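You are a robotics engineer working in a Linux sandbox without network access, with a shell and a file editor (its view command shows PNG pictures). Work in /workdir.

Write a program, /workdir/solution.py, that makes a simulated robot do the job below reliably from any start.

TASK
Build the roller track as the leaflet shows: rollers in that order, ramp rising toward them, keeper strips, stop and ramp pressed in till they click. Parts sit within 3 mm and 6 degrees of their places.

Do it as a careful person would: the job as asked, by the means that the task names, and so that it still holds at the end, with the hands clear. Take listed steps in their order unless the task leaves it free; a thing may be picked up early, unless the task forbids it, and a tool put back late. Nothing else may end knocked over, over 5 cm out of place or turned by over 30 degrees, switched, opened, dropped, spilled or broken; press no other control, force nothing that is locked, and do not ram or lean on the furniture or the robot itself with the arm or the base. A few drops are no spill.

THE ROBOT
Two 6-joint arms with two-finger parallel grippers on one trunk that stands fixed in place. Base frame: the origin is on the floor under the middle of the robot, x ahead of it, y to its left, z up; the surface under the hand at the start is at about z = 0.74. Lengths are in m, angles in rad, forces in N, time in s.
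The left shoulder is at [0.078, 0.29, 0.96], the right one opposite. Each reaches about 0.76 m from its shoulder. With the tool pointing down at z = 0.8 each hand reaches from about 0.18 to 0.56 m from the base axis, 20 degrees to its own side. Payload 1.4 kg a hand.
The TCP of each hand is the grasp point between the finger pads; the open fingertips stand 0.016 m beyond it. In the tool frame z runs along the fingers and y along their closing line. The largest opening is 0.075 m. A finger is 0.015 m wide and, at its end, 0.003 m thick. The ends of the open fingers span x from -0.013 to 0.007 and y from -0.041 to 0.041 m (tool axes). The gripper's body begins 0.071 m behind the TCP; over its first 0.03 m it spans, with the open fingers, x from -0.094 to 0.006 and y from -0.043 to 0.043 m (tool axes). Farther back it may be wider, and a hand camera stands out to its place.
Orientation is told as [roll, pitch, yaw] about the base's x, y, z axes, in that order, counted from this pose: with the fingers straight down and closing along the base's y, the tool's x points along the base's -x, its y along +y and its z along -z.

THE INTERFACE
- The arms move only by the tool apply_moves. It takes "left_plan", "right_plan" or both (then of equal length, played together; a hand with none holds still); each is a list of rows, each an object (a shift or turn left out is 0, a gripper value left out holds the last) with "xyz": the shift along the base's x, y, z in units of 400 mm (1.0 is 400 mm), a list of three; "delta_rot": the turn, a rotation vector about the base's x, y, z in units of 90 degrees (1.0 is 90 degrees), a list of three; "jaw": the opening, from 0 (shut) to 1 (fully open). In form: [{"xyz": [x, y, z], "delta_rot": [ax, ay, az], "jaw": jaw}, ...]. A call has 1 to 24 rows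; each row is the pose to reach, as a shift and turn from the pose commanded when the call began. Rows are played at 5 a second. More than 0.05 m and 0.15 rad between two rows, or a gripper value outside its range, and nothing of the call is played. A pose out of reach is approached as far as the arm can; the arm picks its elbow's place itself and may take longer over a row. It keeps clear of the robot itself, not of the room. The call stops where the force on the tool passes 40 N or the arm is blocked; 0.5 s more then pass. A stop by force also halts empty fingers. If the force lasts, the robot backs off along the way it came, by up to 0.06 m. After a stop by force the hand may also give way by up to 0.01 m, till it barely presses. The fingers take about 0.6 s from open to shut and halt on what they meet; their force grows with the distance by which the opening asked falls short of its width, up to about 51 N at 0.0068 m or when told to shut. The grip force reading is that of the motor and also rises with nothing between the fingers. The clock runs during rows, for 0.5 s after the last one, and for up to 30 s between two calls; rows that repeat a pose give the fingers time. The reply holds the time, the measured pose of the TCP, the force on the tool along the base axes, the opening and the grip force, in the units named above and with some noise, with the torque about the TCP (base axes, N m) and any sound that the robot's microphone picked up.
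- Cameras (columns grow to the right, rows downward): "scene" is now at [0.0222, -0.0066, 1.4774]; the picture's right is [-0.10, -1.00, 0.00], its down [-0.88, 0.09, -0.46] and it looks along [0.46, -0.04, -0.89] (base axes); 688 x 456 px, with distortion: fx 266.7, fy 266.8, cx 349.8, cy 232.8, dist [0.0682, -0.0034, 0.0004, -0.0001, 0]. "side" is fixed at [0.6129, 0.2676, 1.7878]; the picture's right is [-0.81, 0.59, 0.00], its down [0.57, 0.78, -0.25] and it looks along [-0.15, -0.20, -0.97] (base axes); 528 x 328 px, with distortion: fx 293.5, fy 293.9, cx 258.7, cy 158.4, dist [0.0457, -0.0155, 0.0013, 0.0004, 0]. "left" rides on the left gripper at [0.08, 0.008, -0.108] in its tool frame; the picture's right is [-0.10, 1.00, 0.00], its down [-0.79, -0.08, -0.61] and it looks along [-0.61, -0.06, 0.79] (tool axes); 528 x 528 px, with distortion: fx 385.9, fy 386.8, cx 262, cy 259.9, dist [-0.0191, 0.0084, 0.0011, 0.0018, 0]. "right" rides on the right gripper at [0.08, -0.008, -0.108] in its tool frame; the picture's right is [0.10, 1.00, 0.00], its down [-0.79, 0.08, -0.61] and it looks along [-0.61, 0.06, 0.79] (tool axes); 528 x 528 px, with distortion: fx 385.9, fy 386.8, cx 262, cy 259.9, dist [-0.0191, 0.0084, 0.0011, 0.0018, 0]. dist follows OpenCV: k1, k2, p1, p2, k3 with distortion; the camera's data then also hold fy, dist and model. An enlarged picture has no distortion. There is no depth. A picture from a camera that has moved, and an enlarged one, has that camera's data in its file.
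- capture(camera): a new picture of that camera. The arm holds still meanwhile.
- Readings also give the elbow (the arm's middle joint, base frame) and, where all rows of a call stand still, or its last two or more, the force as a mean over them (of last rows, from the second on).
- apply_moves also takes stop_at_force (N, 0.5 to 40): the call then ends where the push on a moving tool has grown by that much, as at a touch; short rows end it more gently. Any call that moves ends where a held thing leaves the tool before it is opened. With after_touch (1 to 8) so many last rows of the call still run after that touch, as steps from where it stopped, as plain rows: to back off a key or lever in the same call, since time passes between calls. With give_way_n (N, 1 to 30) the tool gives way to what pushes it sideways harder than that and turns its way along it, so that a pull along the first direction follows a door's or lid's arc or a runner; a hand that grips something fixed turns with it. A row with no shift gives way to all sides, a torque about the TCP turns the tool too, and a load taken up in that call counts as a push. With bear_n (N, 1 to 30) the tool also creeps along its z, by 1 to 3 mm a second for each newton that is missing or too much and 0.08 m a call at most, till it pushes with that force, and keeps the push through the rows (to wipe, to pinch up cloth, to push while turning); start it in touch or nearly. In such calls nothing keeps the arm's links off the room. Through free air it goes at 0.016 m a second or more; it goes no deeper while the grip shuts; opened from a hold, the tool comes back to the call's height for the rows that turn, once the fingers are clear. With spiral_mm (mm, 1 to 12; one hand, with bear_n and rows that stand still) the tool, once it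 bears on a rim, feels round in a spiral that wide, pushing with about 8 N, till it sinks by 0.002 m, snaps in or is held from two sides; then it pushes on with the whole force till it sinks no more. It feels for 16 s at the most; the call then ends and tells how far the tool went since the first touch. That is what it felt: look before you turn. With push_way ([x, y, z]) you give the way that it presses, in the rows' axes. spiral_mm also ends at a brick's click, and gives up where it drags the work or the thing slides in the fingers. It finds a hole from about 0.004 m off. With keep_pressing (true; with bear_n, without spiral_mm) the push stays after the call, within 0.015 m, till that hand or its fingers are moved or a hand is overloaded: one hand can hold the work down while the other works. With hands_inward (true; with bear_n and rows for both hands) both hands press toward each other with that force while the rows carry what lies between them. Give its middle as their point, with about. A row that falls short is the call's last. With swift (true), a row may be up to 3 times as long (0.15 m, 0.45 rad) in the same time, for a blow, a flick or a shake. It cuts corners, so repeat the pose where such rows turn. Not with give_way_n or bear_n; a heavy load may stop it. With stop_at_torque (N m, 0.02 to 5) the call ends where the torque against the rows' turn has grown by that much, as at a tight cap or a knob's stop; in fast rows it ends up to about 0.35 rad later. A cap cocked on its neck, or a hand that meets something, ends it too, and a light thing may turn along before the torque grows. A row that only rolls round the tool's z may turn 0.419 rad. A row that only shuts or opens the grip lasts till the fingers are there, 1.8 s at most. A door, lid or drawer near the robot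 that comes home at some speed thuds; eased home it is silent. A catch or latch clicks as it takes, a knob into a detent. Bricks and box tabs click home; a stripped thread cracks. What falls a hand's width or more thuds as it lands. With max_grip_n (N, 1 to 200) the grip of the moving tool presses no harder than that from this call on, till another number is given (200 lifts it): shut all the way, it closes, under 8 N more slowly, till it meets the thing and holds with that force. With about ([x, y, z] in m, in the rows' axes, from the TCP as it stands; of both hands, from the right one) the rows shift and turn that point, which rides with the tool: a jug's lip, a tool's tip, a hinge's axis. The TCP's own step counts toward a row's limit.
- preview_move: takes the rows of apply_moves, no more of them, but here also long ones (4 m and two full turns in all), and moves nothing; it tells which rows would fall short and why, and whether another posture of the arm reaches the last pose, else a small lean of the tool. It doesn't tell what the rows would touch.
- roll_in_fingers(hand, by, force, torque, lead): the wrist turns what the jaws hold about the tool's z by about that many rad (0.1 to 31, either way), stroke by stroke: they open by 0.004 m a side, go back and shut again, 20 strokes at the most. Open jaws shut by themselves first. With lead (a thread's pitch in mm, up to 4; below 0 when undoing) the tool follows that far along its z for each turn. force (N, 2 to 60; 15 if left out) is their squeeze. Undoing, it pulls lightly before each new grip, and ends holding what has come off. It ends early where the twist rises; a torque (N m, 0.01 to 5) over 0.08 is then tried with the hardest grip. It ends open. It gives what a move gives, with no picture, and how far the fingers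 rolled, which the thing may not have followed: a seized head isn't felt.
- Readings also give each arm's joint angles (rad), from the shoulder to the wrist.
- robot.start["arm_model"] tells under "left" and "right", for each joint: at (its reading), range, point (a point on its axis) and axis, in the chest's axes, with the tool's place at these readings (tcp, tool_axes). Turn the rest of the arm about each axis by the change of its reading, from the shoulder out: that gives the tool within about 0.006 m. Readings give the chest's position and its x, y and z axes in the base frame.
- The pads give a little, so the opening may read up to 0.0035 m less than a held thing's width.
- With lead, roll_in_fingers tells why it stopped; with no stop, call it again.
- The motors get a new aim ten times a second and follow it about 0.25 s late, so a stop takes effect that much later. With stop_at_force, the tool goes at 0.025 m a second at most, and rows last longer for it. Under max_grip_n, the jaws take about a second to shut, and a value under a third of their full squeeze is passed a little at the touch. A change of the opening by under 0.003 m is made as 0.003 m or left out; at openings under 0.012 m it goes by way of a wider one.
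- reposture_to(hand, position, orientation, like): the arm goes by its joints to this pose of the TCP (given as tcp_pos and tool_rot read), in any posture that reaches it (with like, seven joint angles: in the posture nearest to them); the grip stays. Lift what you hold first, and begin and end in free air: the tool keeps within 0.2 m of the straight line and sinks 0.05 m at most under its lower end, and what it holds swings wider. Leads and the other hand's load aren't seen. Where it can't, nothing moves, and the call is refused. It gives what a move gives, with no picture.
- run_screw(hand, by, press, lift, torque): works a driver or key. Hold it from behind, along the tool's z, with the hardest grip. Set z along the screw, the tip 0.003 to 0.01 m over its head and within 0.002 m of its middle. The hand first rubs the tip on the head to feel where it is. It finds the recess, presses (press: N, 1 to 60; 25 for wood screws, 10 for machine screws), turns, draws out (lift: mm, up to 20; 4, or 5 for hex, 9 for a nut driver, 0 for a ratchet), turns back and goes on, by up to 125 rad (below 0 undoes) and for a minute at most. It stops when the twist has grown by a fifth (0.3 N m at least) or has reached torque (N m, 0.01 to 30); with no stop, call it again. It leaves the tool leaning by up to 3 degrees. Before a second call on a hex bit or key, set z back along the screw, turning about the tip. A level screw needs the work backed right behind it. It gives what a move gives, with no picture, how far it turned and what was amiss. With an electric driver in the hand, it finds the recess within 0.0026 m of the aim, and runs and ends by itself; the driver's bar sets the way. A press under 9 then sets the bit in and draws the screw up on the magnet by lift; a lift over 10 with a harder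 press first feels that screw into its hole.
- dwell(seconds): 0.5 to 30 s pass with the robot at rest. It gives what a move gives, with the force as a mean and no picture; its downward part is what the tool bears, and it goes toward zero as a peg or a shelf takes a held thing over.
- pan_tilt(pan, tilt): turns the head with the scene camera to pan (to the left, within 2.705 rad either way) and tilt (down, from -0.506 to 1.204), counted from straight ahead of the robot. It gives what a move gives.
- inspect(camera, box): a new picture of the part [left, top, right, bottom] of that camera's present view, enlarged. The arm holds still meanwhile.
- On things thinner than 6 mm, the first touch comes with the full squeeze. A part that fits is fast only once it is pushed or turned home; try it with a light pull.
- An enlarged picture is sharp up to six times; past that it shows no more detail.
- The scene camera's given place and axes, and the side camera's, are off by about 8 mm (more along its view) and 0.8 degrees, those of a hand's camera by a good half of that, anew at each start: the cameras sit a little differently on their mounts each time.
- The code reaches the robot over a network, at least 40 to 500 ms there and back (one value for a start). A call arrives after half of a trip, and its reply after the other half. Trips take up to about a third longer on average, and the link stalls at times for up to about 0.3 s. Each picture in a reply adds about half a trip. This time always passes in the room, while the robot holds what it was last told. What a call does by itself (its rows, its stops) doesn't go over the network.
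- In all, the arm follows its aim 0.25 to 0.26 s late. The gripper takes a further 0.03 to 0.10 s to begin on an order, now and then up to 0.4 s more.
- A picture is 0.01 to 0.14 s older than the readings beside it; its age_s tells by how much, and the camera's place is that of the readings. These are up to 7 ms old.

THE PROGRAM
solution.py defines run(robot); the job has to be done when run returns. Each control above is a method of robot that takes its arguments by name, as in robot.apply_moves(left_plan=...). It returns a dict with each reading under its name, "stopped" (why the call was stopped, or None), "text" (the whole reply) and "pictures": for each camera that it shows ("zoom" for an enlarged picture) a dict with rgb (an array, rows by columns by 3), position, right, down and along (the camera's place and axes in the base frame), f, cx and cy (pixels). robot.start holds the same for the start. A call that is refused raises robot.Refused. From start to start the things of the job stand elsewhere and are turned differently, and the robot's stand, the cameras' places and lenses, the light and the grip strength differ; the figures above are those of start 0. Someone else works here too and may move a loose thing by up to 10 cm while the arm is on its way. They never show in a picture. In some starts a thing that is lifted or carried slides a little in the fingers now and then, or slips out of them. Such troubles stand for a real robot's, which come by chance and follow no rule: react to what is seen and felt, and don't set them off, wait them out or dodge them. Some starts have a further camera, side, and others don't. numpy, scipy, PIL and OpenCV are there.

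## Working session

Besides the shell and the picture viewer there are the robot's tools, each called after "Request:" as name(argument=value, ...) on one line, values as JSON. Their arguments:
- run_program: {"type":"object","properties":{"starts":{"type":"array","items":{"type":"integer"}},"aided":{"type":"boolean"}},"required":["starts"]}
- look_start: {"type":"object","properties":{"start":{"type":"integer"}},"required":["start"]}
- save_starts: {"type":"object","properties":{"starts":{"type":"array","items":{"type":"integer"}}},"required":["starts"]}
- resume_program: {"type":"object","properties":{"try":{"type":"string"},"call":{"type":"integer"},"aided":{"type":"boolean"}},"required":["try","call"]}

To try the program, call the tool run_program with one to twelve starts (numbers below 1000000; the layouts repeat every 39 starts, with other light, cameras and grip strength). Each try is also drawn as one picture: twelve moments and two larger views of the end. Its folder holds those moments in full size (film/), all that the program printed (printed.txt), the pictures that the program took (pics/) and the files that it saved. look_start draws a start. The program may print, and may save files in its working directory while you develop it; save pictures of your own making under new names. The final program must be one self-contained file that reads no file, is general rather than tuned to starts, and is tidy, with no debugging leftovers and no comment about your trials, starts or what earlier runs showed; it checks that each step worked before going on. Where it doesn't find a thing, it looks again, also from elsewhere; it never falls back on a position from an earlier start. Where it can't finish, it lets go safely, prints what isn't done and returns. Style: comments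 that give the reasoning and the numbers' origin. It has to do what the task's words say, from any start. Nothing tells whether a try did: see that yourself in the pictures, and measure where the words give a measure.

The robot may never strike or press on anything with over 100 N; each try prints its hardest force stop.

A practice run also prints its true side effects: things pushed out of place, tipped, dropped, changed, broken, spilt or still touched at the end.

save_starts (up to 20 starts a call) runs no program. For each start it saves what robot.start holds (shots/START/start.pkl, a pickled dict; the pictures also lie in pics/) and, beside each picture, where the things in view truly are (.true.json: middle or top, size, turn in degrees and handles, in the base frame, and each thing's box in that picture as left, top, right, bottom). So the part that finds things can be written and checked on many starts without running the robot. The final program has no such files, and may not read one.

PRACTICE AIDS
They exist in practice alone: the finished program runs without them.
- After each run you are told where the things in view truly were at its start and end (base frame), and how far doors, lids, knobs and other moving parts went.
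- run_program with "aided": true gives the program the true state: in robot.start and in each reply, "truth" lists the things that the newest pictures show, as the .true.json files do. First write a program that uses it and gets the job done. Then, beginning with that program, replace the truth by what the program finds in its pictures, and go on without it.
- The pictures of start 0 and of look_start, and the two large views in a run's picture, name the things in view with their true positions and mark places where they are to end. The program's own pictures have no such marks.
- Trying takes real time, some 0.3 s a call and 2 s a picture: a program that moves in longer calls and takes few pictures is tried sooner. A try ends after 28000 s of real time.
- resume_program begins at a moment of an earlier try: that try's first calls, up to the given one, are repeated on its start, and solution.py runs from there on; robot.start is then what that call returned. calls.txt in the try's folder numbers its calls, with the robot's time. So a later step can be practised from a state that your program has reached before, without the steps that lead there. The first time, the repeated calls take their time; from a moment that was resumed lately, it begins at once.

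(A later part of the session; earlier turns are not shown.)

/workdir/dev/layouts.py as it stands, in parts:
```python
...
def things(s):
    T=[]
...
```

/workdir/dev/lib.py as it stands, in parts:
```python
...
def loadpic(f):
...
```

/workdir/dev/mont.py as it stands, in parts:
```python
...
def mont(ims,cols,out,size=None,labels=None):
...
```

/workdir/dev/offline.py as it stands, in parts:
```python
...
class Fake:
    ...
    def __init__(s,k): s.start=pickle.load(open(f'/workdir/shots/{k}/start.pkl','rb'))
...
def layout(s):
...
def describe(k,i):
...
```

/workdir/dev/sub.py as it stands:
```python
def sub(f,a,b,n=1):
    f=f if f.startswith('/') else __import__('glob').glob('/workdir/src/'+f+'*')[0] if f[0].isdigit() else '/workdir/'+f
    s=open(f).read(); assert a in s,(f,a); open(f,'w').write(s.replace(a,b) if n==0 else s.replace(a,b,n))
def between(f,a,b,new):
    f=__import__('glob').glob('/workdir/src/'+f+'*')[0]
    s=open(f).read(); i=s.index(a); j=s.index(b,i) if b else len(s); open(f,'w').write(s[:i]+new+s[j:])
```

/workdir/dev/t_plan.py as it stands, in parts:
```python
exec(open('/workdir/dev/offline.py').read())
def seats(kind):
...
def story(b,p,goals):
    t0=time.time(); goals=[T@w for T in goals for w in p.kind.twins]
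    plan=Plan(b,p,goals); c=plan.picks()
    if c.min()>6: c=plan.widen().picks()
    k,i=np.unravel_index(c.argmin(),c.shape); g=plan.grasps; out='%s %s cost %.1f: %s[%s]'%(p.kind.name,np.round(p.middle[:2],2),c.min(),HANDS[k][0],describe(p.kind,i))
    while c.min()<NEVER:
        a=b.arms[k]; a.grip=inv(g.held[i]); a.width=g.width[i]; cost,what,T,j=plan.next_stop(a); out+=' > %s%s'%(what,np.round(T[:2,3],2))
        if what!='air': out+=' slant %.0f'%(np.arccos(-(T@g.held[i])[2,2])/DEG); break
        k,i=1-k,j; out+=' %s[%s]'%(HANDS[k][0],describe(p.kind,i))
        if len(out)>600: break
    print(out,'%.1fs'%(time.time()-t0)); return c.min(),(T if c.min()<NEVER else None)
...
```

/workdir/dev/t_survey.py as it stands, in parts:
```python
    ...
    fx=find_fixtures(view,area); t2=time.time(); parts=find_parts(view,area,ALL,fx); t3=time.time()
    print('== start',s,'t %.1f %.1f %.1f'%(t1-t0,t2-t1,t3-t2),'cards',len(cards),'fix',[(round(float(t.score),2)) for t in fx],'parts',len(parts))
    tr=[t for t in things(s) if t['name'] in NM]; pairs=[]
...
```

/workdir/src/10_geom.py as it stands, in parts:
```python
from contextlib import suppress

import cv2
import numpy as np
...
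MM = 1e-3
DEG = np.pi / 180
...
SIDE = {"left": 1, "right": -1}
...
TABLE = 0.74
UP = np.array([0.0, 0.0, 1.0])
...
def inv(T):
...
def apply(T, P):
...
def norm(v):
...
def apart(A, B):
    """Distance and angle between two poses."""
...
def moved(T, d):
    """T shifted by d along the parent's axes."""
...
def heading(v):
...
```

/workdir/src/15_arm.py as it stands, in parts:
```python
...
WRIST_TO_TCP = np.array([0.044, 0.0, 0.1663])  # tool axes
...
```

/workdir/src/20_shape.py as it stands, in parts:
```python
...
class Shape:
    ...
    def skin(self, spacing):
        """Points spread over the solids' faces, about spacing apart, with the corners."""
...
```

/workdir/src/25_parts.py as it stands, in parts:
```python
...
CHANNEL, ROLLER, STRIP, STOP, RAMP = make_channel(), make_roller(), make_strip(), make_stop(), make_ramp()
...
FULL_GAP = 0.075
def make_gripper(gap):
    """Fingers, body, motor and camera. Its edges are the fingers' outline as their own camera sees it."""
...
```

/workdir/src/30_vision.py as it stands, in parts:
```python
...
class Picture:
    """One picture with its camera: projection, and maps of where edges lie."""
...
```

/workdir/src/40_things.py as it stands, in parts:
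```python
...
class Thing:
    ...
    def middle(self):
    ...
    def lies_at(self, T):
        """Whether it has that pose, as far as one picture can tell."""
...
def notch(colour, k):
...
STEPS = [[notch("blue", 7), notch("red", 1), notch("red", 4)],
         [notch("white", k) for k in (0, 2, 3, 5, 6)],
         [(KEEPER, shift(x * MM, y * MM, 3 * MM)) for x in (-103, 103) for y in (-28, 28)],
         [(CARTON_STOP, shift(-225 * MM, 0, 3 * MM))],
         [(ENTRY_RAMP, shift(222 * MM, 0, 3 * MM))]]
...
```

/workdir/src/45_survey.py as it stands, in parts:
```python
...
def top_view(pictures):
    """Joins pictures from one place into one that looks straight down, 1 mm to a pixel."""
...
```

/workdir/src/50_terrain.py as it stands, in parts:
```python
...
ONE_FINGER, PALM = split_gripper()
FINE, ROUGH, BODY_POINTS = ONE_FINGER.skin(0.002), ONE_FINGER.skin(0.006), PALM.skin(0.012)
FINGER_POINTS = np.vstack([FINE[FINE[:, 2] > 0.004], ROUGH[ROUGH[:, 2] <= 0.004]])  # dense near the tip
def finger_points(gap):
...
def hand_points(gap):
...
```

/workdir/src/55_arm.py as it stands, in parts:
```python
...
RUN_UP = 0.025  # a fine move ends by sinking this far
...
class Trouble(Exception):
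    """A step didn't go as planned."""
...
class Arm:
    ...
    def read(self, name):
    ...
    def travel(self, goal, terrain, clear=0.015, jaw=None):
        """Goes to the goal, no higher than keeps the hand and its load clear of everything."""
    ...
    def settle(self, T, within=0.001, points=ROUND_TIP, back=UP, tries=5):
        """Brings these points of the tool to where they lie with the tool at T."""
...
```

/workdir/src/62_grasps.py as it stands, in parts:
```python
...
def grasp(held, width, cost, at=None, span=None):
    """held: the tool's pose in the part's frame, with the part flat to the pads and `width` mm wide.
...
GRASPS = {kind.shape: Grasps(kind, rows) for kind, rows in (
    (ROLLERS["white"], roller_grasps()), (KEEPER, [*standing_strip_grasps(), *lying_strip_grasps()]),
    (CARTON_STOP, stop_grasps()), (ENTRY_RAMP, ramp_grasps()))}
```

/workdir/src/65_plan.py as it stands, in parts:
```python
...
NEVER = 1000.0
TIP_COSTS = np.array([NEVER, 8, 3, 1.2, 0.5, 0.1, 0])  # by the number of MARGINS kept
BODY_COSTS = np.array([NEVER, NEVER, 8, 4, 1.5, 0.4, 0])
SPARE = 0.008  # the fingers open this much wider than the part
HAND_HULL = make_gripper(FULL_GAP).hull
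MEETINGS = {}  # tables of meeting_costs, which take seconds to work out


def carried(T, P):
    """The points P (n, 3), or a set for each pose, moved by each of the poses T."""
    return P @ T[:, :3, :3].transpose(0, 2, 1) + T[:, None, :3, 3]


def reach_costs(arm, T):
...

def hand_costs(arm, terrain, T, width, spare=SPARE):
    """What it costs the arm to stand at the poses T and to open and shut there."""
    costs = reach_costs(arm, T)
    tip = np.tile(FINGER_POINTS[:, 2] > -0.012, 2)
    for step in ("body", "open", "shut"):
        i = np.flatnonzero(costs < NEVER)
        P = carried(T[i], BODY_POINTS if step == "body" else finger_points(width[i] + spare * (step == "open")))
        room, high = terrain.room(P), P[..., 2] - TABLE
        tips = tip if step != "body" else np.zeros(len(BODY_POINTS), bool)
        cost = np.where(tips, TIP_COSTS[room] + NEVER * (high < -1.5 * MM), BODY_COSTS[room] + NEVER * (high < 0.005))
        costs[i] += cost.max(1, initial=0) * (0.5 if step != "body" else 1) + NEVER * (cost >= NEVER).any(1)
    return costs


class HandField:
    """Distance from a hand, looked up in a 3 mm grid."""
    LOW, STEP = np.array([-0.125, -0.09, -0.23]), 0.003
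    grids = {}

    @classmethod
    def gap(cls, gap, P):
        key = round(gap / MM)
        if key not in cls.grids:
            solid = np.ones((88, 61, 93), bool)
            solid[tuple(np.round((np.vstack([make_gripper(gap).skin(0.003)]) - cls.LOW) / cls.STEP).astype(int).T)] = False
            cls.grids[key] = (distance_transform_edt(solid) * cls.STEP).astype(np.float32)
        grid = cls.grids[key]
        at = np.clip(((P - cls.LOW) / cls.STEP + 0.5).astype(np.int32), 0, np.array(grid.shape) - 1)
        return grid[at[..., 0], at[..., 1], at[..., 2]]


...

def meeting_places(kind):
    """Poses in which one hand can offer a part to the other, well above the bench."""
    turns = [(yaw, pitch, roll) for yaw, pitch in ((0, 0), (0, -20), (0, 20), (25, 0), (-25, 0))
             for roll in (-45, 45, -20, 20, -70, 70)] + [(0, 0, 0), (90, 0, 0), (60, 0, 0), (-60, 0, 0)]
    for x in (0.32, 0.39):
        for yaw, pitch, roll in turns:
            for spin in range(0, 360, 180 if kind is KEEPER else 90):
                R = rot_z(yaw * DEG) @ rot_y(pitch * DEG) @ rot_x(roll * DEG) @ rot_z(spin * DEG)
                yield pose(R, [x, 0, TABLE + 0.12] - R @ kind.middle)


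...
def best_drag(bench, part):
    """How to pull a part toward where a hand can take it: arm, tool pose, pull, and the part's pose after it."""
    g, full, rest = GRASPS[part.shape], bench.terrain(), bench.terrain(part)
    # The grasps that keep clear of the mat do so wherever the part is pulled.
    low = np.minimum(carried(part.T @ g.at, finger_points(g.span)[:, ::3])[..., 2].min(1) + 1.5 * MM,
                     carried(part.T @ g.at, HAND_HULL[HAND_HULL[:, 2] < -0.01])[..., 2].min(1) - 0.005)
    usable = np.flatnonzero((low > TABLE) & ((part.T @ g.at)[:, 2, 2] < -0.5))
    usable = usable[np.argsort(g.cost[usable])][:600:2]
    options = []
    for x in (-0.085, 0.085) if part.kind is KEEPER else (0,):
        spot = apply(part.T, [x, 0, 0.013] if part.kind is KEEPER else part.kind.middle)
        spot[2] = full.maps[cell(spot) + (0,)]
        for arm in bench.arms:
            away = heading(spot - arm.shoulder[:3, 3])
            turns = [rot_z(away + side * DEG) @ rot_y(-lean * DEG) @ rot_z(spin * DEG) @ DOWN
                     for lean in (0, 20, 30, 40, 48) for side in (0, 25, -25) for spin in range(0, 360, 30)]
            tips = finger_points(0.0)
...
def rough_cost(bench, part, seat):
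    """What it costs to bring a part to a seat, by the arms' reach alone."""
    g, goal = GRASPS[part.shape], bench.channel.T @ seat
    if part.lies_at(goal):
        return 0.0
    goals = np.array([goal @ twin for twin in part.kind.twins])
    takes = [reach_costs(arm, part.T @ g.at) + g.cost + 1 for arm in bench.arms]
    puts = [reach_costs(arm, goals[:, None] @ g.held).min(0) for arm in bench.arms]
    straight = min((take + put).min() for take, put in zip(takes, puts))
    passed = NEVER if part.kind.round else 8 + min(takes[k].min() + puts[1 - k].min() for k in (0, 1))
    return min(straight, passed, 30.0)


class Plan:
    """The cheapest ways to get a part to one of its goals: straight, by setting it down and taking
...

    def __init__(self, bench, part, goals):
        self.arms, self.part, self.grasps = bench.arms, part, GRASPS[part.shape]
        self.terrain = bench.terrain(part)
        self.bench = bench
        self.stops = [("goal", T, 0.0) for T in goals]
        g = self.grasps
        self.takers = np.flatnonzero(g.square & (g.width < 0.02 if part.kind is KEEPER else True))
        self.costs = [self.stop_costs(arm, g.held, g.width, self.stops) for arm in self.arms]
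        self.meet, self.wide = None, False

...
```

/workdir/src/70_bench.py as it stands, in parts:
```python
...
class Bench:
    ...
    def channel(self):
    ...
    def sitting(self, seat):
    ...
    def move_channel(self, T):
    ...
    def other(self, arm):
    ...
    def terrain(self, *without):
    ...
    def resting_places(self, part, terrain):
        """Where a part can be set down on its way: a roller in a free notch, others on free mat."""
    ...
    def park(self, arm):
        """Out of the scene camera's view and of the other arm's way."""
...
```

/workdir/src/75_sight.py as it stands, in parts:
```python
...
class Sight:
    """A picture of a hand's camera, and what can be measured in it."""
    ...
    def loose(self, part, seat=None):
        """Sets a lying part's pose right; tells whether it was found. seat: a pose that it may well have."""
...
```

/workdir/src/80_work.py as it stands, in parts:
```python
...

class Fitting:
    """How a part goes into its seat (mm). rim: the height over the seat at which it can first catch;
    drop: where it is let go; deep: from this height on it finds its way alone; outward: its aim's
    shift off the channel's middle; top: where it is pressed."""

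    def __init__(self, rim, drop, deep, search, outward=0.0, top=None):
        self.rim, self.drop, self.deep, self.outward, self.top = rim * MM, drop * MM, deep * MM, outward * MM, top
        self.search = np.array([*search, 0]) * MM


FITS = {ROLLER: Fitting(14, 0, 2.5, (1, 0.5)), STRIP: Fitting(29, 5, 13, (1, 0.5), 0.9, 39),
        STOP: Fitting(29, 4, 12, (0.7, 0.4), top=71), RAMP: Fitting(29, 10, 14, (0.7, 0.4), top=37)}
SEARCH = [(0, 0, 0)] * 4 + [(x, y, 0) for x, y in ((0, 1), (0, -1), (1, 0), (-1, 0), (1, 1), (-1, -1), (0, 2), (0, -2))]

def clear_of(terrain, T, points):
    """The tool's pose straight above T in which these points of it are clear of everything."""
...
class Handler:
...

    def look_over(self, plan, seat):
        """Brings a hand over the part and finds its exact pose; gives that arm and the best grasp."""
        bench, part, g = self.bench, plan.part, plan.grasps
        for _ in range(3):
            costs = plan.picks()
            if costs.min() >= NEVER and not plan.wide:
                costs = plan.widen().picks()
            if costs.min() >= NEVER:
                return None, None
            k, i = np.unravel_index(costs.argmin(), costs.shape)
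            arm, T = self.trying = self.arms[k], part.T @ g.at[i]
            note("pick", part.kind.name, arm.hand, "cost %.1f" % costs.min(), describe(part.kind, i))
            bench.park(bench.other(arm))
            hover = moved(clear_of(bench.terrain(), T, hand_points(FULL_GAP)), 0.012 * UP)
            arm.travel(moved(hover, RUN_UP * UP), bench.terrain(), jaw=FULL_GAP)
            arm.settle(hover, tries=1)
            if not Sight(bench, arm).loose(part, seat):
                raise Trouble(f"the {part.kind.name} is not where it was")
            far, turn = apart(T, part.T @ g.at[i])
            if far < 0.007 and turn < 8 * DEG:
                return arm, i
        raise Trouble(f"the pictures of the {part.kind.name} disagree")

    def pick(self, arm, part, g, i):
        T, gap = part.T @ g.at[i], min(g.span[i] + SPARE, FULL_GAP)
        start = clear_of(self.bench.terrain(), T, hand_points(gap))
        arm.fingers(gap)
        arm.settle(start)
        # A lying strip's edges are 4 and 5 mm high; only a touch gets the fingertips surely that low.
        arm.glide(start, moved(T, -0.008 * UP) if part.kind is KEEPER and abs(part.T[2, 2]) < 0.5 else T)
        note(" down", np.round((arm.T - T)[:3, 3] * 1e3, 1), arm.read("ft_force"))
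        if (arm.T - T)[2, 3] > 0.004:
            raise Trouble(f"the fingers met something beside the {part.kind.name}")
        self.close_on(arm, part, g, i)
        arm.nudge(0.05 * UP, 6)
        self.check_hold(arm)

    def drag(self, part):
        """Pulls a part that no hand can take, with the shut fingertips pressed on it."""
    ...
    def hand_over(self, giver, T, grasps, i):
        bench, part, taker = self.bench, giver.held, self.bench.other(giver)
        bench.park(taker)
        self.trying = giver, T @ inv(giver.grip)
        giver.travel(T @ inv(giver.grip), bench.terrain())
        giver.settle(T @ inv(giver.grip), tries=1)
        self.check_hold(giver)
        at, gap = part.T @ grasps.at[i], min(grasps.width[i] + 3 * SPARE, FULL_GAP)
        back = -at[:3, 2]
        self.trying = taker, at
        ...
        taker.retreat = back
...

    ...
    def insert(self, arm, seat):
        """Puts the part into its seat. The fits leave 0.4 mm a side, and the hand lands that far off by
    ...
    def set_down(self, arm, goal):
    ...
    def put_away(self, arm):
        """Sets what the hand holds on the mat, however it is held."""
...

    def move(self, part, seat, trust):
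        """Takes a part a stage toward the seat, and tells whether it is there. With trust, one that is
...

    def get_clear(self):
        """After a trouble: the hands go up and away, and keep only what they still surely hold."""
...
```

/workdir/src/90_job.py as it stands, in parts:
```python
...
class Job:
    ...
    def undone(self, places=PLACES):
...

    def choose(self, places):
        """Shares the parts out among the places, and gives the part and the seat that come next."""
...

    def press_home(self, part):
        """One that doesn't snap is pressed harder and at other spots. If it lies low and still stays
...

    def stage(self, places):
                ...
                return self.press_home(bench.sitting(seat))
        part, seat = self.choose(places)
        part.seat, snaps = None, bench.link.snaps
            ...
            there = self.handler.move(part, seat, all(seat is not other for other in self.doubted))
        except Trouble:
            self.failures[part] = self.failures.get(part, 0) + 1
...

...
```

```bash
cd /workdir; cat > /tmp/a.py <<'E'
exec(open('/workdir/dev/layouts.py').read().split("if __name__")[0])
ims=[]
for s in (7,23,24,32,34,36):
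    v=top_view([Picture(loadpic(f'shots/{s}/pics/000_side'))]); im=v.rgb[60:760,250:1310]; ims.append((255*(im/255.)**.7).astype(np.uint8))
    print(s,[(t['centre'],t['yaw'],t['tilt']) for t in things(s) if 'strip' in t['name']])
mont(ims,2,'/tmp/m.png',640,[str(s) for s in (7,23,24,32,34,36)])
E
python3 /tmp/a.py
```

```text
7 [([0.71, 0.081, 0.745], -103.0, 82), ([0.639, 0.185, 0.763], -90.0, 0), ([0.695, -0.297, 0.745], 77.0, 82), ([0.639, -0.085, 0.763], -90.0, 0)]
23 [([0.331, 0.301, 0.745], -82.0, 82), ([0.685, 0.212, 0.747], 76.0, 90), ([0.68, -0.074, 0.746], -80.0, 77), ([0.583, -0.174, 0.763], -110.0, 0)]
24 [([0.298, 0.128, 0.745], -90.0, 82), ([0.639, 0.256, 0.747], -109.0, 82), ([0.669, -0.021, 0.745], 91.0, 82), ([0.588, -0.085, 0.763], -90.0, 0)]
32 [([0.557, -0.012, 0.747], -88.0, 90), ([0.709, 0.12, 0.745], -98.0, 82), ([0.628, -0.26, 0.763], 69.0, 0), ([0.717, -0.225, 0.745], 79.0, 82)]
34 [([0.375, 0.083, 0.745], -37.0, 82), ([0.691, 0.073, 0.745], 86.0, 82), ([0.719, -0.215, 0.745], -82.0, 82), ([0.503, -0.518, 0.745], -150.0, 82)]
36 [([0.488, 0.126, 0.745], 180.0, 82), ([0.649, -0.002, 0.749], -173.0, 82), ([0.735, -0.189, 0.745], -86.0, 82), ([0.366, -0.28, 0.745], 72.0, 82)]
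```

View /tmp/m.png

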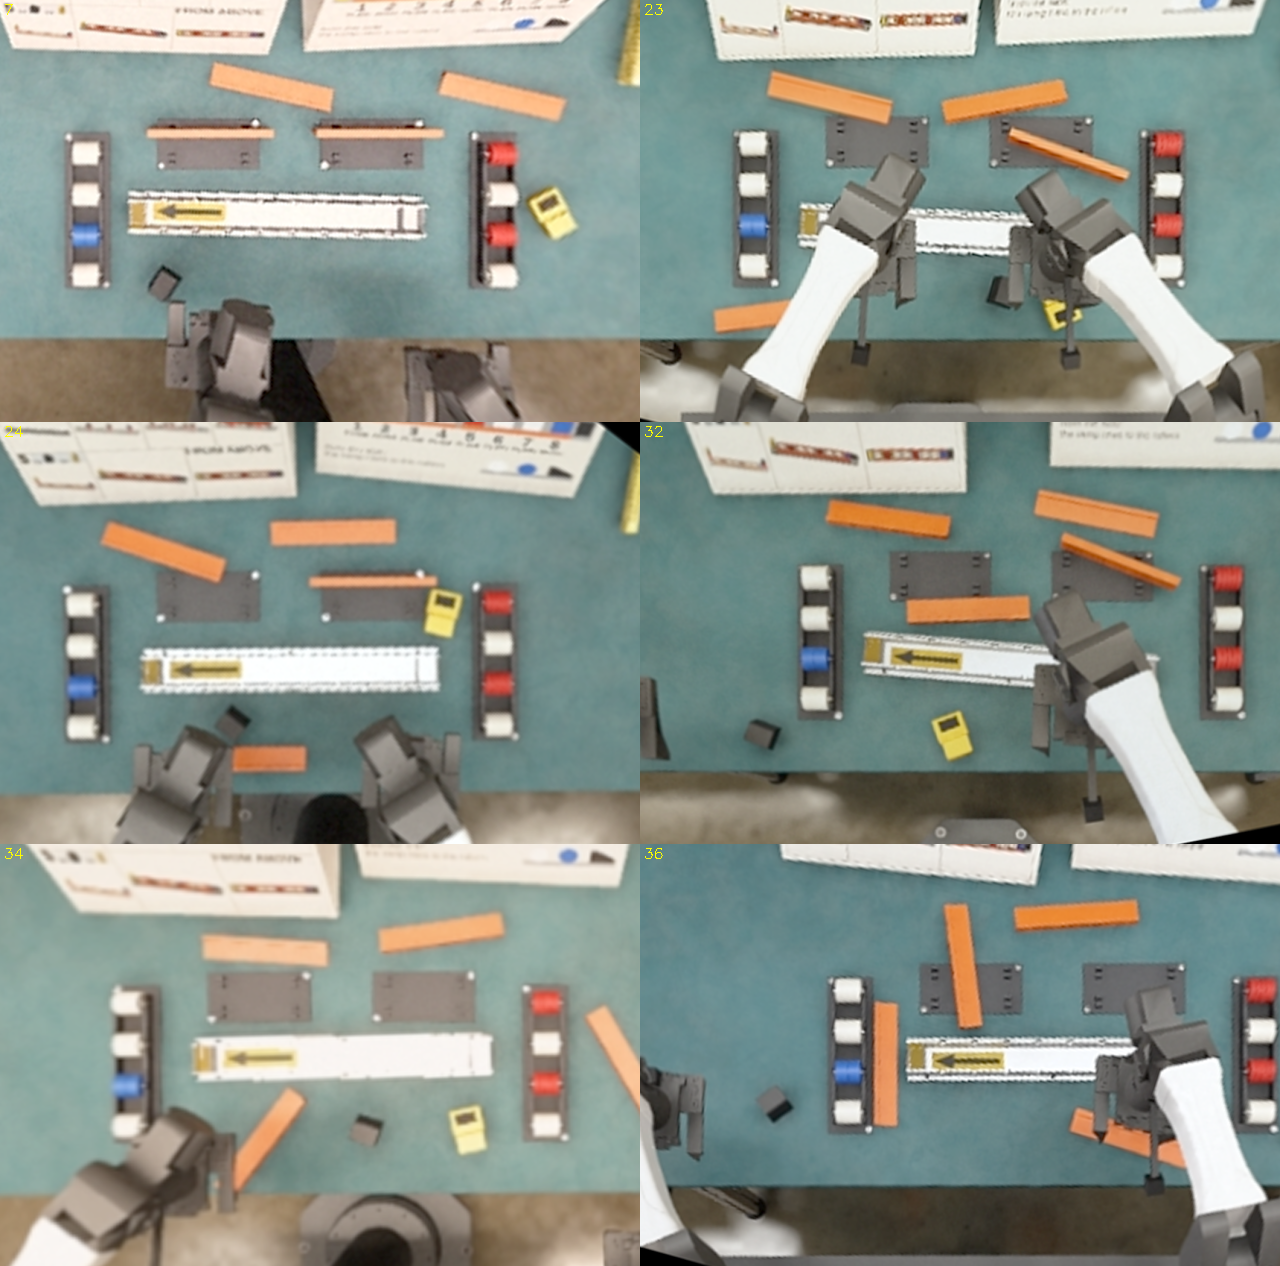

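```bash
cd /workdir; cat > /tmp/e.py <<'E'
exec(open('/workdir/dev/sub.py').read())
between('65','MEETINGS = {}','\n\n\ndef carried','')
sub('65','''HAND_HULL = make_gripper(FULL_GAP).hull

''','''HAND_HULL = make_gripper(FULL_GAP).hull
''')
sub('65','''def hand_costs(arm,''','''def over_mat(T, width):
    """Which of the tool poses keep the hand off the mat."""
    fingers = ONE_FINGER.hull + np.multiply.outer(width / 2, Y)[:, None]
    P = np.concatenate([fingers, fingers * [1, -1, 1], np.broadcast_to(PALM.hull, (len(T),) + PALM.hull.shape)], 1)
    return (carried(T, P)[..., 2] + np.where(P[..., 2] > -0.012, 1.5, -5) * MM).min(1) > TABLE


def hand_costs(arm,''')
between('65','    costs = reach_costs(arm, T)\n    tip =','class HandField','''    costs = reach_costs(arm, T) + NEVER * ~over_mat(T, width + spare)
    tip = np.tile(FINGER_POINTS[:, 2] > -0.012, 2)
    for step in ("body", "open", "shut"):
        i = np.flatnonzero(costs < NEVER)
        room = terrain.room(carried(T[i], BODY_POINTS if step == "body" else finger_points(width[i] + spare * (step == "open"))))
        cost = BODY_COSTS[room] if step == "body" else np.where(tip, TIP_COSTS[room], BODY_COSTS[room]) / 2
        costs[i] += cost.max(1, initial=0) + NEVER * (cost >= NEVER / 2).any(1)
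    return costs


''')
between('65','class HandField','def meeting_places','''FIELD_LOW, FIELD_STEP = np.array([-0.125, -0.09, -0.23]), 0.003


@cache
def hand_field(gap_mm):
    """Distances from a hand, in a grid round it."""
    free = np.ones((88, 61, 93), bool)
    free[tuple(np.round((make_gripper(gap_mm * MM).skin(0.003) - FIELD_LOW) / FIELD_STEP).astype(int).T)] = False
    return (distance_transform_edt(free) * FIELD_STEP).astype(np.float32)


@cache
def taking_hands(shape):
    """The grasps by which a part can be taken from the other hand, and for each the points of the
    taking hand and of its way in."""
    g = GRASPS[shape]
    takers = np.flatnonzero(g.square & (g.width < 0.02 if shape is STRIP else True))
    P = np.concatenate([finger_points(g.width[takers] + k * SPARE)[:, k::9] for k in (0, 2)], 1)
    P = np.concatenate([P, P[:, P[0, :, 2] > 0] - 0.03 * UP, np.broadcast_to(BODY_POINTS[::4], (len(P),) + BODY_POINTS[::4].shape)], 1)
    return takers, carried(g.at[takers], P).astype(np.float32)


@cache
def meeting_costs(shape, held, width):
    """What each of those grasps costs while the first hand holds the part. held: that tool pose, flattened."""
    field, back = hand_field(round((width + SPARE) / MM)), inv(np.reshape(held, (4, 4)))
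    at = taking_hands(shape)[1] @ (back[:3, :3].T / FIELD_STEP).astype(np.float32)
    at = (at + ((back[:3, 3] - FIELD_LOW) / FIELD_STEP + 0.5).astype(np.float32)).astype(np.int32)
    room = field.ravel()[np.ravel_multi_index(np.moveaxis(at, -1, 0), field.shape, mode="clip")].min(1)
    return np.where(room > 0.008, 2 * np.clip(1 - room / 0.025, 0, 1), NEVER)


''')
sub('10','from contextlib import suppress\n','from contextlib import suppress\nfrom functools import cache\n')
between('65','    # The grasps that keep clear of the mat','    options = []','''    # The grasps that keep clear of the mat do so wherever the part is pulled.
    usable = np.flatnonzero(over_mat(part.T @ g.at, g.span + SPARE))
    usable = usable[np.argsort(g.cost[usable])][::1 + len(usable) // 400]
''')
sub('65','''    takes = [reach_costs(arm, part.T @ g.at) + g.cost + 1 for arm in bench.arms]
    puts = [reach_costs(arm, goals[:, None] @ g.held).min(0) for arm in bench.arms]
''','''    takes = [reach_costs(arm, part.T @ g.at) + NEVER * ~over_mat(part.T @ g.at, g.span) + g.cost + 1 for arm in bench.arms]
    tools = goals[:, None] @ g.held
    puts = [(reach_costs(arm, tools) + 8 * (1 + tools[..., 2, 2])).min(0) for arm in bench.arms]
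''')
between('65','    def __init__(self, bench, part, goals):',None,'''    def __init__(self, bench, part, seat):
        self.bench, self.arms, self.part, self.seat = bench, bench.arms, part, seat
        self.grasps, self.terrain = GRASPS[part.shape], bench.terrain(part)
        goal = bench.channel.T @ moved(seat, FITS[part.shape].drop * UP)
        self.stops = [("goal", goal @ twin, 0.0) for twin in part.kind.twins]
        self.takers = self.onward = None

    def widen(self):
        """Takes in the stops on the way, for up to two changes of grip."""
        g, kind = self.grasps, self.part.kind
        self.stops += [("rest", T, 5.0) for T in self.bench.resting_places(self.part, self.terrain)]
        if not kind.round:
            self.stops += [("air", T, 5.0) for T in meeting_places(kind)]
        self.takers = i = taking_hands(self.part.shape)[0]
        # For each arm, stop and taking grasp: the cost from there on.
        self.onward = np.full((2, len(self.stops), len(i)), NEVER)
        there = [self.stop_costs(k, g.held[i], g.width[i]) for k in (0, 1)]
        for _ in range(2):
            self.onward = np.array([c + g.cost[i] + self.to_go(k, g.held[i], g.width[i], c).min(0) for k, c in enumerate(there)])

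    def stop_costs(self, k, held, widths):
        """What it costs arm k to stand at each stop, with each of these grasps."""
        arm, rows = self.arms[k], []
        for what, T, cost in self.stops:
            tools = T @ held
            if what == "air":
                wrist = carried(tools, -WRIST_TO_TCP[None])[:, 0] - apply(T, self.part.kind.middle)
                low = carried(tools, HAND_HULL)[..., 2].min(1) < TABLE + 0.07
                rows.append(cost / 2 + reach_costs(arm, tools) + NEVER * (low | (wrist[:, 1] * SIDE[arm.hand] < 0.02)))
            else:
                # From an upright hand the camera sees best whether the part lies over its place.
                slanted = 8 * (1 + tools[:, 2, 2]) * (what == "goal")
                rows.append(cost / 2 + slanted + hand_costs(arm, self.terrain, tools, widths, SPARE / 2))
        return np.array(rows)

    def to_go(self, k, held, widths, there=None):
        """For each stop and each of these grasps of arm k, the cost of all that remains if that stop is next."""
        total = self.stop_costs(k, held, widths) if there is None else there.copy()
        if self.stops[-1][0] == "air":
            meet = np.array([meeting_costs(self.part.shape, tuple(T.ravel()), w) for T, w in zip(held, widths)])
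        for s, (what, _, _) in enumerate(self.stops):
            if what == "rest":
                total[s] += self.onward[:, s].min()
            elif what == "air":
                good = self.onward[1 - k, s] < NEVER
                total[s] += (meet[:, good] + self.onward[1 - k, s, good]).min(1, initial=NEVER)
        return total

    def first_step(self):
        """From where the part lies: the cost of the whole way, the arm that takes it, and the grasp."""
        g, best = self.grasps, (NEVER, None, None)
        for k, arm in enumerate(self.arms):
            costs = hand_costs(arm, self.terrain, self.part.T @ g.at, g.span) + g.cost
            i = np.argsort(costs)[:min((costs < NEVER).sum(), 250)]
            if len(i):
                costs = costs[i] + self.to_go(k, g.held[i], g.width[i]).min(0)
                best = min(best, (costs.min(), arm, i[costs.argmin()]), key=lambda b: b[0])
        if best[0] > 6 and self.onward is None:  # a stop on the way costs that much at least
            self.widen()
            return self.first_step()
        return best

    def next_stop(self, arm):
        """For the part as the arm now holds it: what comes next (None: nothing will do), the part's pose
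        there, and the other hand's grasp."""
        k, held = self.arms.index(arm), inv(arm.grip)
        total = self.to_go(k, held[None], np.array([arm.width]))[:, 0]
        if total.min() > 8 and self.onward is None:
            self.widen()
            return self.next_stop(arm)
        what, T, _ = self.stops[total.argmin()]
        note("next", what, "cost %.1f" % total.min(), np.round(T[:3, 3], 3))
        if total.min() >= NEVER or what != "air":
            return what if total.min() < NEVER else None, T, None
        costs = meeting_costs(self.part.shape, tuple(held.ravel()), arm.width) + self.onward[1 - k, total.argmin()]
        return what, T, self.takers[costs.argmin()]
''')
between('80','    def look_over(self, plan, seat):','    def pick(','''    def look_over(self, plan):
        """Brings a hand over the part and finds its exact pose; gives that arm and the best grasp."""
        bench, part, g = self.bench, plan.part, plan.grasps
        for _ in range(3):
            cost, arm, i = plan.first_step()
            if arm is None:
                raise Trouble(f"no way to take the {part.kind.name}")
            T = part.T @ g.at[i]
            self.trying = arm, T
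            note("pick", part.kind.name, arm.hand, "cost %.1f" % cost, np.round(part.middle, 3), describe(part.kind, i))
            bench.park(bench.other(arm))
            hover = moved(clear_of(bench.terrain(), T, hand_points(FULL_GAP)), 0.012 * UP)
            arm.travel(moved(hover, RUN_UP * UP), bench.terrain(), jaw=FULL_GAP)
            arm.settle(hover, tries=1)
            if not Sight(bench, arm).loose(part, bench.channel.T @ plan.seat):
                raise Trouble(f"the {part.kind.name} is not where it was")
            far, turn = apart(T, part.T @ g.at[i])
            if far < 0.007 and turn < 8 * DEG:
                return arm, i
        raise Trouble(f"the pictures of the {part.kind.name} disagree")

''')
between('80','    def move(self, part, seat, trust):','    def get_clear','''    def move(self, plan, trust):
        """Takes a part a stage toward its seat, and tells whether it is there. With trust, one that is
        found there is left alone."""
        bench, part = self.bench, plan.part
        arm = next((arm for arm in self.arms if arm.held is part), None)
        if arm is None:
            arm, i = self.look_over(plan)
            if trust and part.lies_at(bench.channel.T @ plan.seat):
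                return True
            self.pick(arm, part, plan.grasps, i)
        for _ in range(4):
            what, T, i = plan.next_stop(arm)
            if what is None:
                break
            if what == "air":
                arm = self.hand_over(arm, T, plan.grasps, i)
                continue
            if what == "goal" or part.kind.round:
                self.insert(arm, moved(inv(bench.channel.T) @ T, -FITS[part.shape].drop * UP))
            else:
                self.set_down(arm, T)
            return what == "goal"
        self.put_away(arm)
        raise Trouble(f"no way on for the {part.kind.name}")

''')
sub('80','''        bench.park(taker)
''','''        note("to", taker.hand, describe(part.kind, i))
        bench.park(taker)
''')
# Fitting goes before the planner
import re
s=open('/workdir/src/80_work.py').read(); i=s.index('class Fitting'); j=s.index('SEARCH =')
open('/workdir/src/80_work.py','w').write(s[:i]+s[j:]); open('/workdir/src/62_grasps.py','a').write('\n\n'+s[i:j])
between('90','    def choose(self, places):','    def press_home','''    def choices(self, places):
        """Shares the parts out among the places; gives the pairs of part and seat in the order to try them."""
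        bench, ranked = self.bench, []
        for kind in dict.fromkeys(kind for kind, _ in places):
            # A seated roller may have to move on, to free the only notch that another one can be brought to.
            parts = [p for p in bench.parts if p.kind is kind and (p.seat is None or kind.round)]
            seats = [seat for k, seat in places if k is kind and (kind.round or not bench.sitting(seat))]
            costs = np.reshape([rough_cost(bench, p, seat) + 5 * (p.seat is not None and bench.sitting(seat) is not p)
                                for p in parts for seat in seats], (len(parts), len(seats)))
            for i, j in zip(*linear_sum_assignment(costs)):
                part, seat, cost = parts[i], seats[j], costs[i, j]
                others = [p for p in bench.parts if p is not part and p in bench.things]
                if bench.sitting(seat) is part:
                    continue
                # Rollers that need a free notch on their way go first. Of the strips, the standing ones
                # are in the way of the others, and so is one that lies on another.
                rank = -cost if kind.round else cost - 30 * part.T[2, 2] - 1000 * (part.middle[2] - TABLE)
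                rank += 20 * self.failures.get(part, 0) - 500 * (cost == 0) - 1000 * (part not in bench.things)
                place = apply(bench.channel.T @ seat, kind.middle)
                ranked.append((rank + 200 * any(norm(p.middle - place) < 0.02 for p in others), part, seat))
        if not ranked:
            raise Trouble("a part is missing")
        return [choice[1:] for choice in sorted(ranked, key=lambda choice: choice[0])]

''')
between('90','        part, seat = self.choose(places)','        except Trouble:','''        choices = self.choices(places)
        plans = (Plan(bench, part, seat) for part, seat in choices)
        plan = next((plan for plan in plans if plan.part not in bench.things or plan.first_step()[1]), None)
        part, seat = (plan.part, plan.seat) if plan else choices[0]
        part.seat, snaps = None, bench.link.snaps
        try:
            if plan is None:
                return self.handler.drag(part)
            there = self.handler.move(plan, all(seat is not other for other in self.doubted))
''')
E
python3 /tmp/e.py; cat > dev/t_job.py <<'E'
exec(open('/workdir/dev/offline.py').read())
note=lambda *a:None
def story(b,plan):
    p=plan.part; c,a,i=plan.first_step(); g=plan.grasps; out='%s %s %.1f: %s[%s]'%(p.kind.name[:6],np.round(p.middle[:2],2),c,a.hand[0],describe(p.kind,i))
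    for _ in range(5):
        a.grip=inv(g.held[i]); a.width=g.width[i]; what,T,j=plan.next_stop(a); out+=' > %s'%what
        if what!='air': out+=' slant %.0f'%(np.arccos(-(T@g.held[i])[2,2])/DEG); break
        a,i=b.other(a),j; out+=' %s[%s]'%(a.hand[0],describe(p.kind,i))
    if c>LIM: print(out.replace(' lean0','').replace('  ',' '))
    return what,T
LIM=float(sys.argv[1])
for s in map(int,sys.argv[2:]):
    job=Job(Fake(s)); b=job.bench=layout(s); t0=time.time(); print('== start',s)
    for step in STEPS:
        n=0
        while job.undone(step) and n<12:
            n+=1; ch=job.choices(step); plan=next((pl for pl in (Plan(b,p,S) for p,S in ch) if pl.first_step()[1]),None)
            p,S=(plan.part,plan.seat) if plan else ch[0]; p.seat=None
            if plan is None:
                try: a,T,pull,end=best_drag(b,p); print('   DRAG',p.kind.name,np.round(p.middle[:2],2),a.hand,np.round(T[:3,3],2),np.round(T[:3,2],2),np.round(pull,3)); p.T=end; continue
                except Trouble as e: print('   FAIL',e)
            else:
                what,T=story(b,plan)
                if what=='rest': p.T=T; continue
            p.seat=S; p.fast=True; b.move_channel(b.channel.T)
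    print('   %.0f s'%(time.time()-t0),'UNDONE' if job.undone() else '')
E
time python3 dev/t_job.py 3 0 7 9 2>&1 | cut -c1-200
```

```text
== start 0
keeper [0.64 0.17] 9.5: l[w38 tip[20 2 19] dir[ 0.  -0.99 0.13]] > air r[w13 tip[-52  0 30] dir[ 0. 0. -1.]] > goal slant 0
keeper [ 0.6 -0.07] 9.7: r[w38 tip[-20  2 19] dir[ 0.  -0.99 0.13]] > air l[w13 tip[52 0 30] dir[ 0. 0. -1.]] > goal slant 0
stop [ 0.25 -0.12] 11.4: l[w43 tip[ 6 0 15] dir[ 0.87 -0.  0.5 ]] > air r[w50 tip[ 5 0 45] dir[ 0.71 -0.  -0.71]] > goal slant 45
ramp [0.26 0.18] 8.8: l[w43 tip[-6 0 10] dir[-1. 0. -0.]] > air r[w29 tip[ 0 0 21] dir[ 0. 0. -1.]] > goal slant 0
   23 s 
== start 7
red ro [ 0.6 -0.28] 7.8: r[w40 tip[-4 0 11] dir[ 0.34 0.  -0.94]] > rest slant 20
blue r [0.47 0.38] 14.8: l[w40 tip[ 0 0 12] dir[ 0. 0. -1.]] > rest slant 10
blue r [0.5 0.05] 9.0: r[w40 tip[7 0 9] dir[-0.64 0.  -0.77]] > goal slant 0
red ro [ 0.47 -0.28] 10.0: r[w40 tip[ 0 0 12] dir[ 0. 0. -1.]] > goal slant 30
keeper [0.64 0.18] 5.1: l[w13 tip[ 0 0 32] dir[ 0. 0. -1.] lean20] > goal slant 0
keeper [ 0.64 -0.08] 6.8: r[w13 tip[52 0 32] dir[-0.34 0.  -0.94] lean20] > goal slant 20
   DRAG keeper strip [ 0.7 -0.3] right [ 0.67 -0.38  0.76] [ 0.42 -0.27 -0.87] [-0.055 -0.023  0.   ]
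keeper [ 0.66 -0.33] 9.1: r[w38 tip[-20  2 19] dir[ 0.26 -0.96 0.07]] > air l[w13 tip[52 0 30] dir[ 0. 0. -1.]] > goal slant 0
   DRAG keeper strip [0.71 0.08] left [0.72 0.16 0.76] [ 0.73 -0.15 -0.67] [-0.028  0.028  0.   ]
keeper [0.7 0.11] 12.0: l[w8 tip[ 0 0 34] dir[ 0.  -0.77 -0.64]] > goal slant 50
stop [ 0.5 -0.38] 7.8: r[w43 tip[ 7 0 14] dir[ 0.97 -0.  0.26]] > air l[w21 tip[ 0 0 49] dir[ 0. 0. -1.]] > goal slant 0
ramp [0.39 0.26] 8.1: l[w43 tip[-6 0 16] dir[-0.97 0.  -0.26]] > air r[w29 tip[ 0 0 21] dir[ 0. 0. -1.]] > goal slant 0
   25 s 
== start 9
white [0.6 0.18] 15.0: l[w40 tip[-4 0 11] dir[ 0.34 0.  -0.94]] > rest slant 30
white [0.54 0.18] 14.7: l[w40 tip[-2 0 11] dir[ 0.17 0.  -0.98]] > rest slant 30
   DRAG white roller [0.41 0.18] left [0.4  0.19 0.8 ] [ 0.  0. -1.] [0.02 0.   0.  ]
   DRAG white roller [0.43 0.18] left [0.42 0.19 0.8 ] [ 0.  0. -1.] [0.02 0.   0.  ]
   DRAG white roller [0.45 0.18] left [0.44 0.19 0.8 ] [ 0.  0. -1.] [0.02 0.   0.  ]
   DRAG white roller [0.47 0.18] left [0.46 0.19 0.8 ] [ 0.  0. -1.] [0.02 0.   0.  ]
   DRAG white roller [0.49 0.18] left [0.48 0.19 0.8 ] [ 0.  0. -1.] [ 0.008 -0.018  0.   ]
   DRAG white roller [0.49 0.17] left [0.49 0.16 0.8 ] [ 0.  0. -1.] [0.02 0.   0.  ]
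keeper [0.52 0.12] 8.9: l[w38 tip[40 -1 19] dir[ 0.26 -0.97 0. ]] > air r[w13 tip[-52  0 30] dir[ 0. 0. -1.]] > goal slant 0
keeper [ 0.38 -0.09] 7.8: l[w38 tip[-40 -3 19] dir[ 0. -1. -0.1]] > air r[w13 tip[ 0 0 30] dir[ 0. 0. -1.]] > goal slant 0
keeper [ 0.71 -0.38] 12.0: r[w8 tip[ 0 0 34] dir[ 0.  -0.77 -0.64]] > goal slant 50
stop [ 0.31 -0.47] 12.2: r[w50 tip[ 7 0 50] dir[ 1. -0. -0.]] > rest slant 2
stop [0.36 0. ] 6.9: l[w50 tip[ 5 0 45] dir[ 0.71 -0.  -0.71]] > rest slant 45
ramp [0.44 0.28] 10.5: l[w43 tip[-6 0 20] dir[-0.97 0.  0.26]] > air r[w29 tip[ 0 -2 22] dir[ 0.  -0.5 -0.87]] > goal slant 30
   28 s UNDONE
real	1m17.542s
user	1m15.528s
sys	0m2.603s
```

```bash
cd /workdir; cat > /tmp/a.py <<'E'
exec(open('/workdir/dev/offline.py').read())
note=lambda *a:None
b=layout(9); print(b.channel.T[:3,3],heading(b.channel.T[:3,0])/DEG)
for p in b.parts:
    if p.kind.round: print(p.kind.name[:3],np.round(p.middle,2),np.round([rough_cost(b,p,notch('red',k)[1]) for k in range(8)],1))
print([np.round((b.channel.T@notch('red',k)[1])[:2,3],2) for k in range(8)])
E
python3 /tmp/a.py
```

```text
[ 0.502 -0.183  0.74 ] 92.0
whi [0.41 0.18 0.76] [30.  30.  11.   6.6  4.7  3.4  2.3  1.6]
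red [ 0.47 -0.48  0.76] [1.  1.  1.  1.  1.  1.  1.2 1.6]
whi [0.54 0.18 0.76] [30.  30.  11.   6.6  4.7  3.4  2.4  1.6]
whi [0.6  0.18 0.76] [30.  30.  11.   6.7  4.9  3.6  2.6  1.9]
red [ 0.6  -0.48  0.76] [1.3 1.3 1.3 1.3 1.3 1.3 1.4 1.9]
whi [ 0.54 -0.48  0.76] [1.1 1.1 1.1 1.1 1.1 1.1 1.3 1.7]
whi [ 0.4  -0.48  0.76] [1.  1.  1.  1.  1.  1.  1.2 1.6]
blu [0.47 0.18 0.76] [30.  30.  11.   6.6  4.7  3.4  2.3  1.6]
[array([ 0.51, -0.36]), array([ 0.51, -0.31]), array([ 0.5 , -0.26]), array([ 0.5 , -0.21]), array([ 0.5 , -0.16]), array([ 0.5 , -0.11]), array([ 0.5 , -0.05]), array([ 0.5, -0. ])]
```

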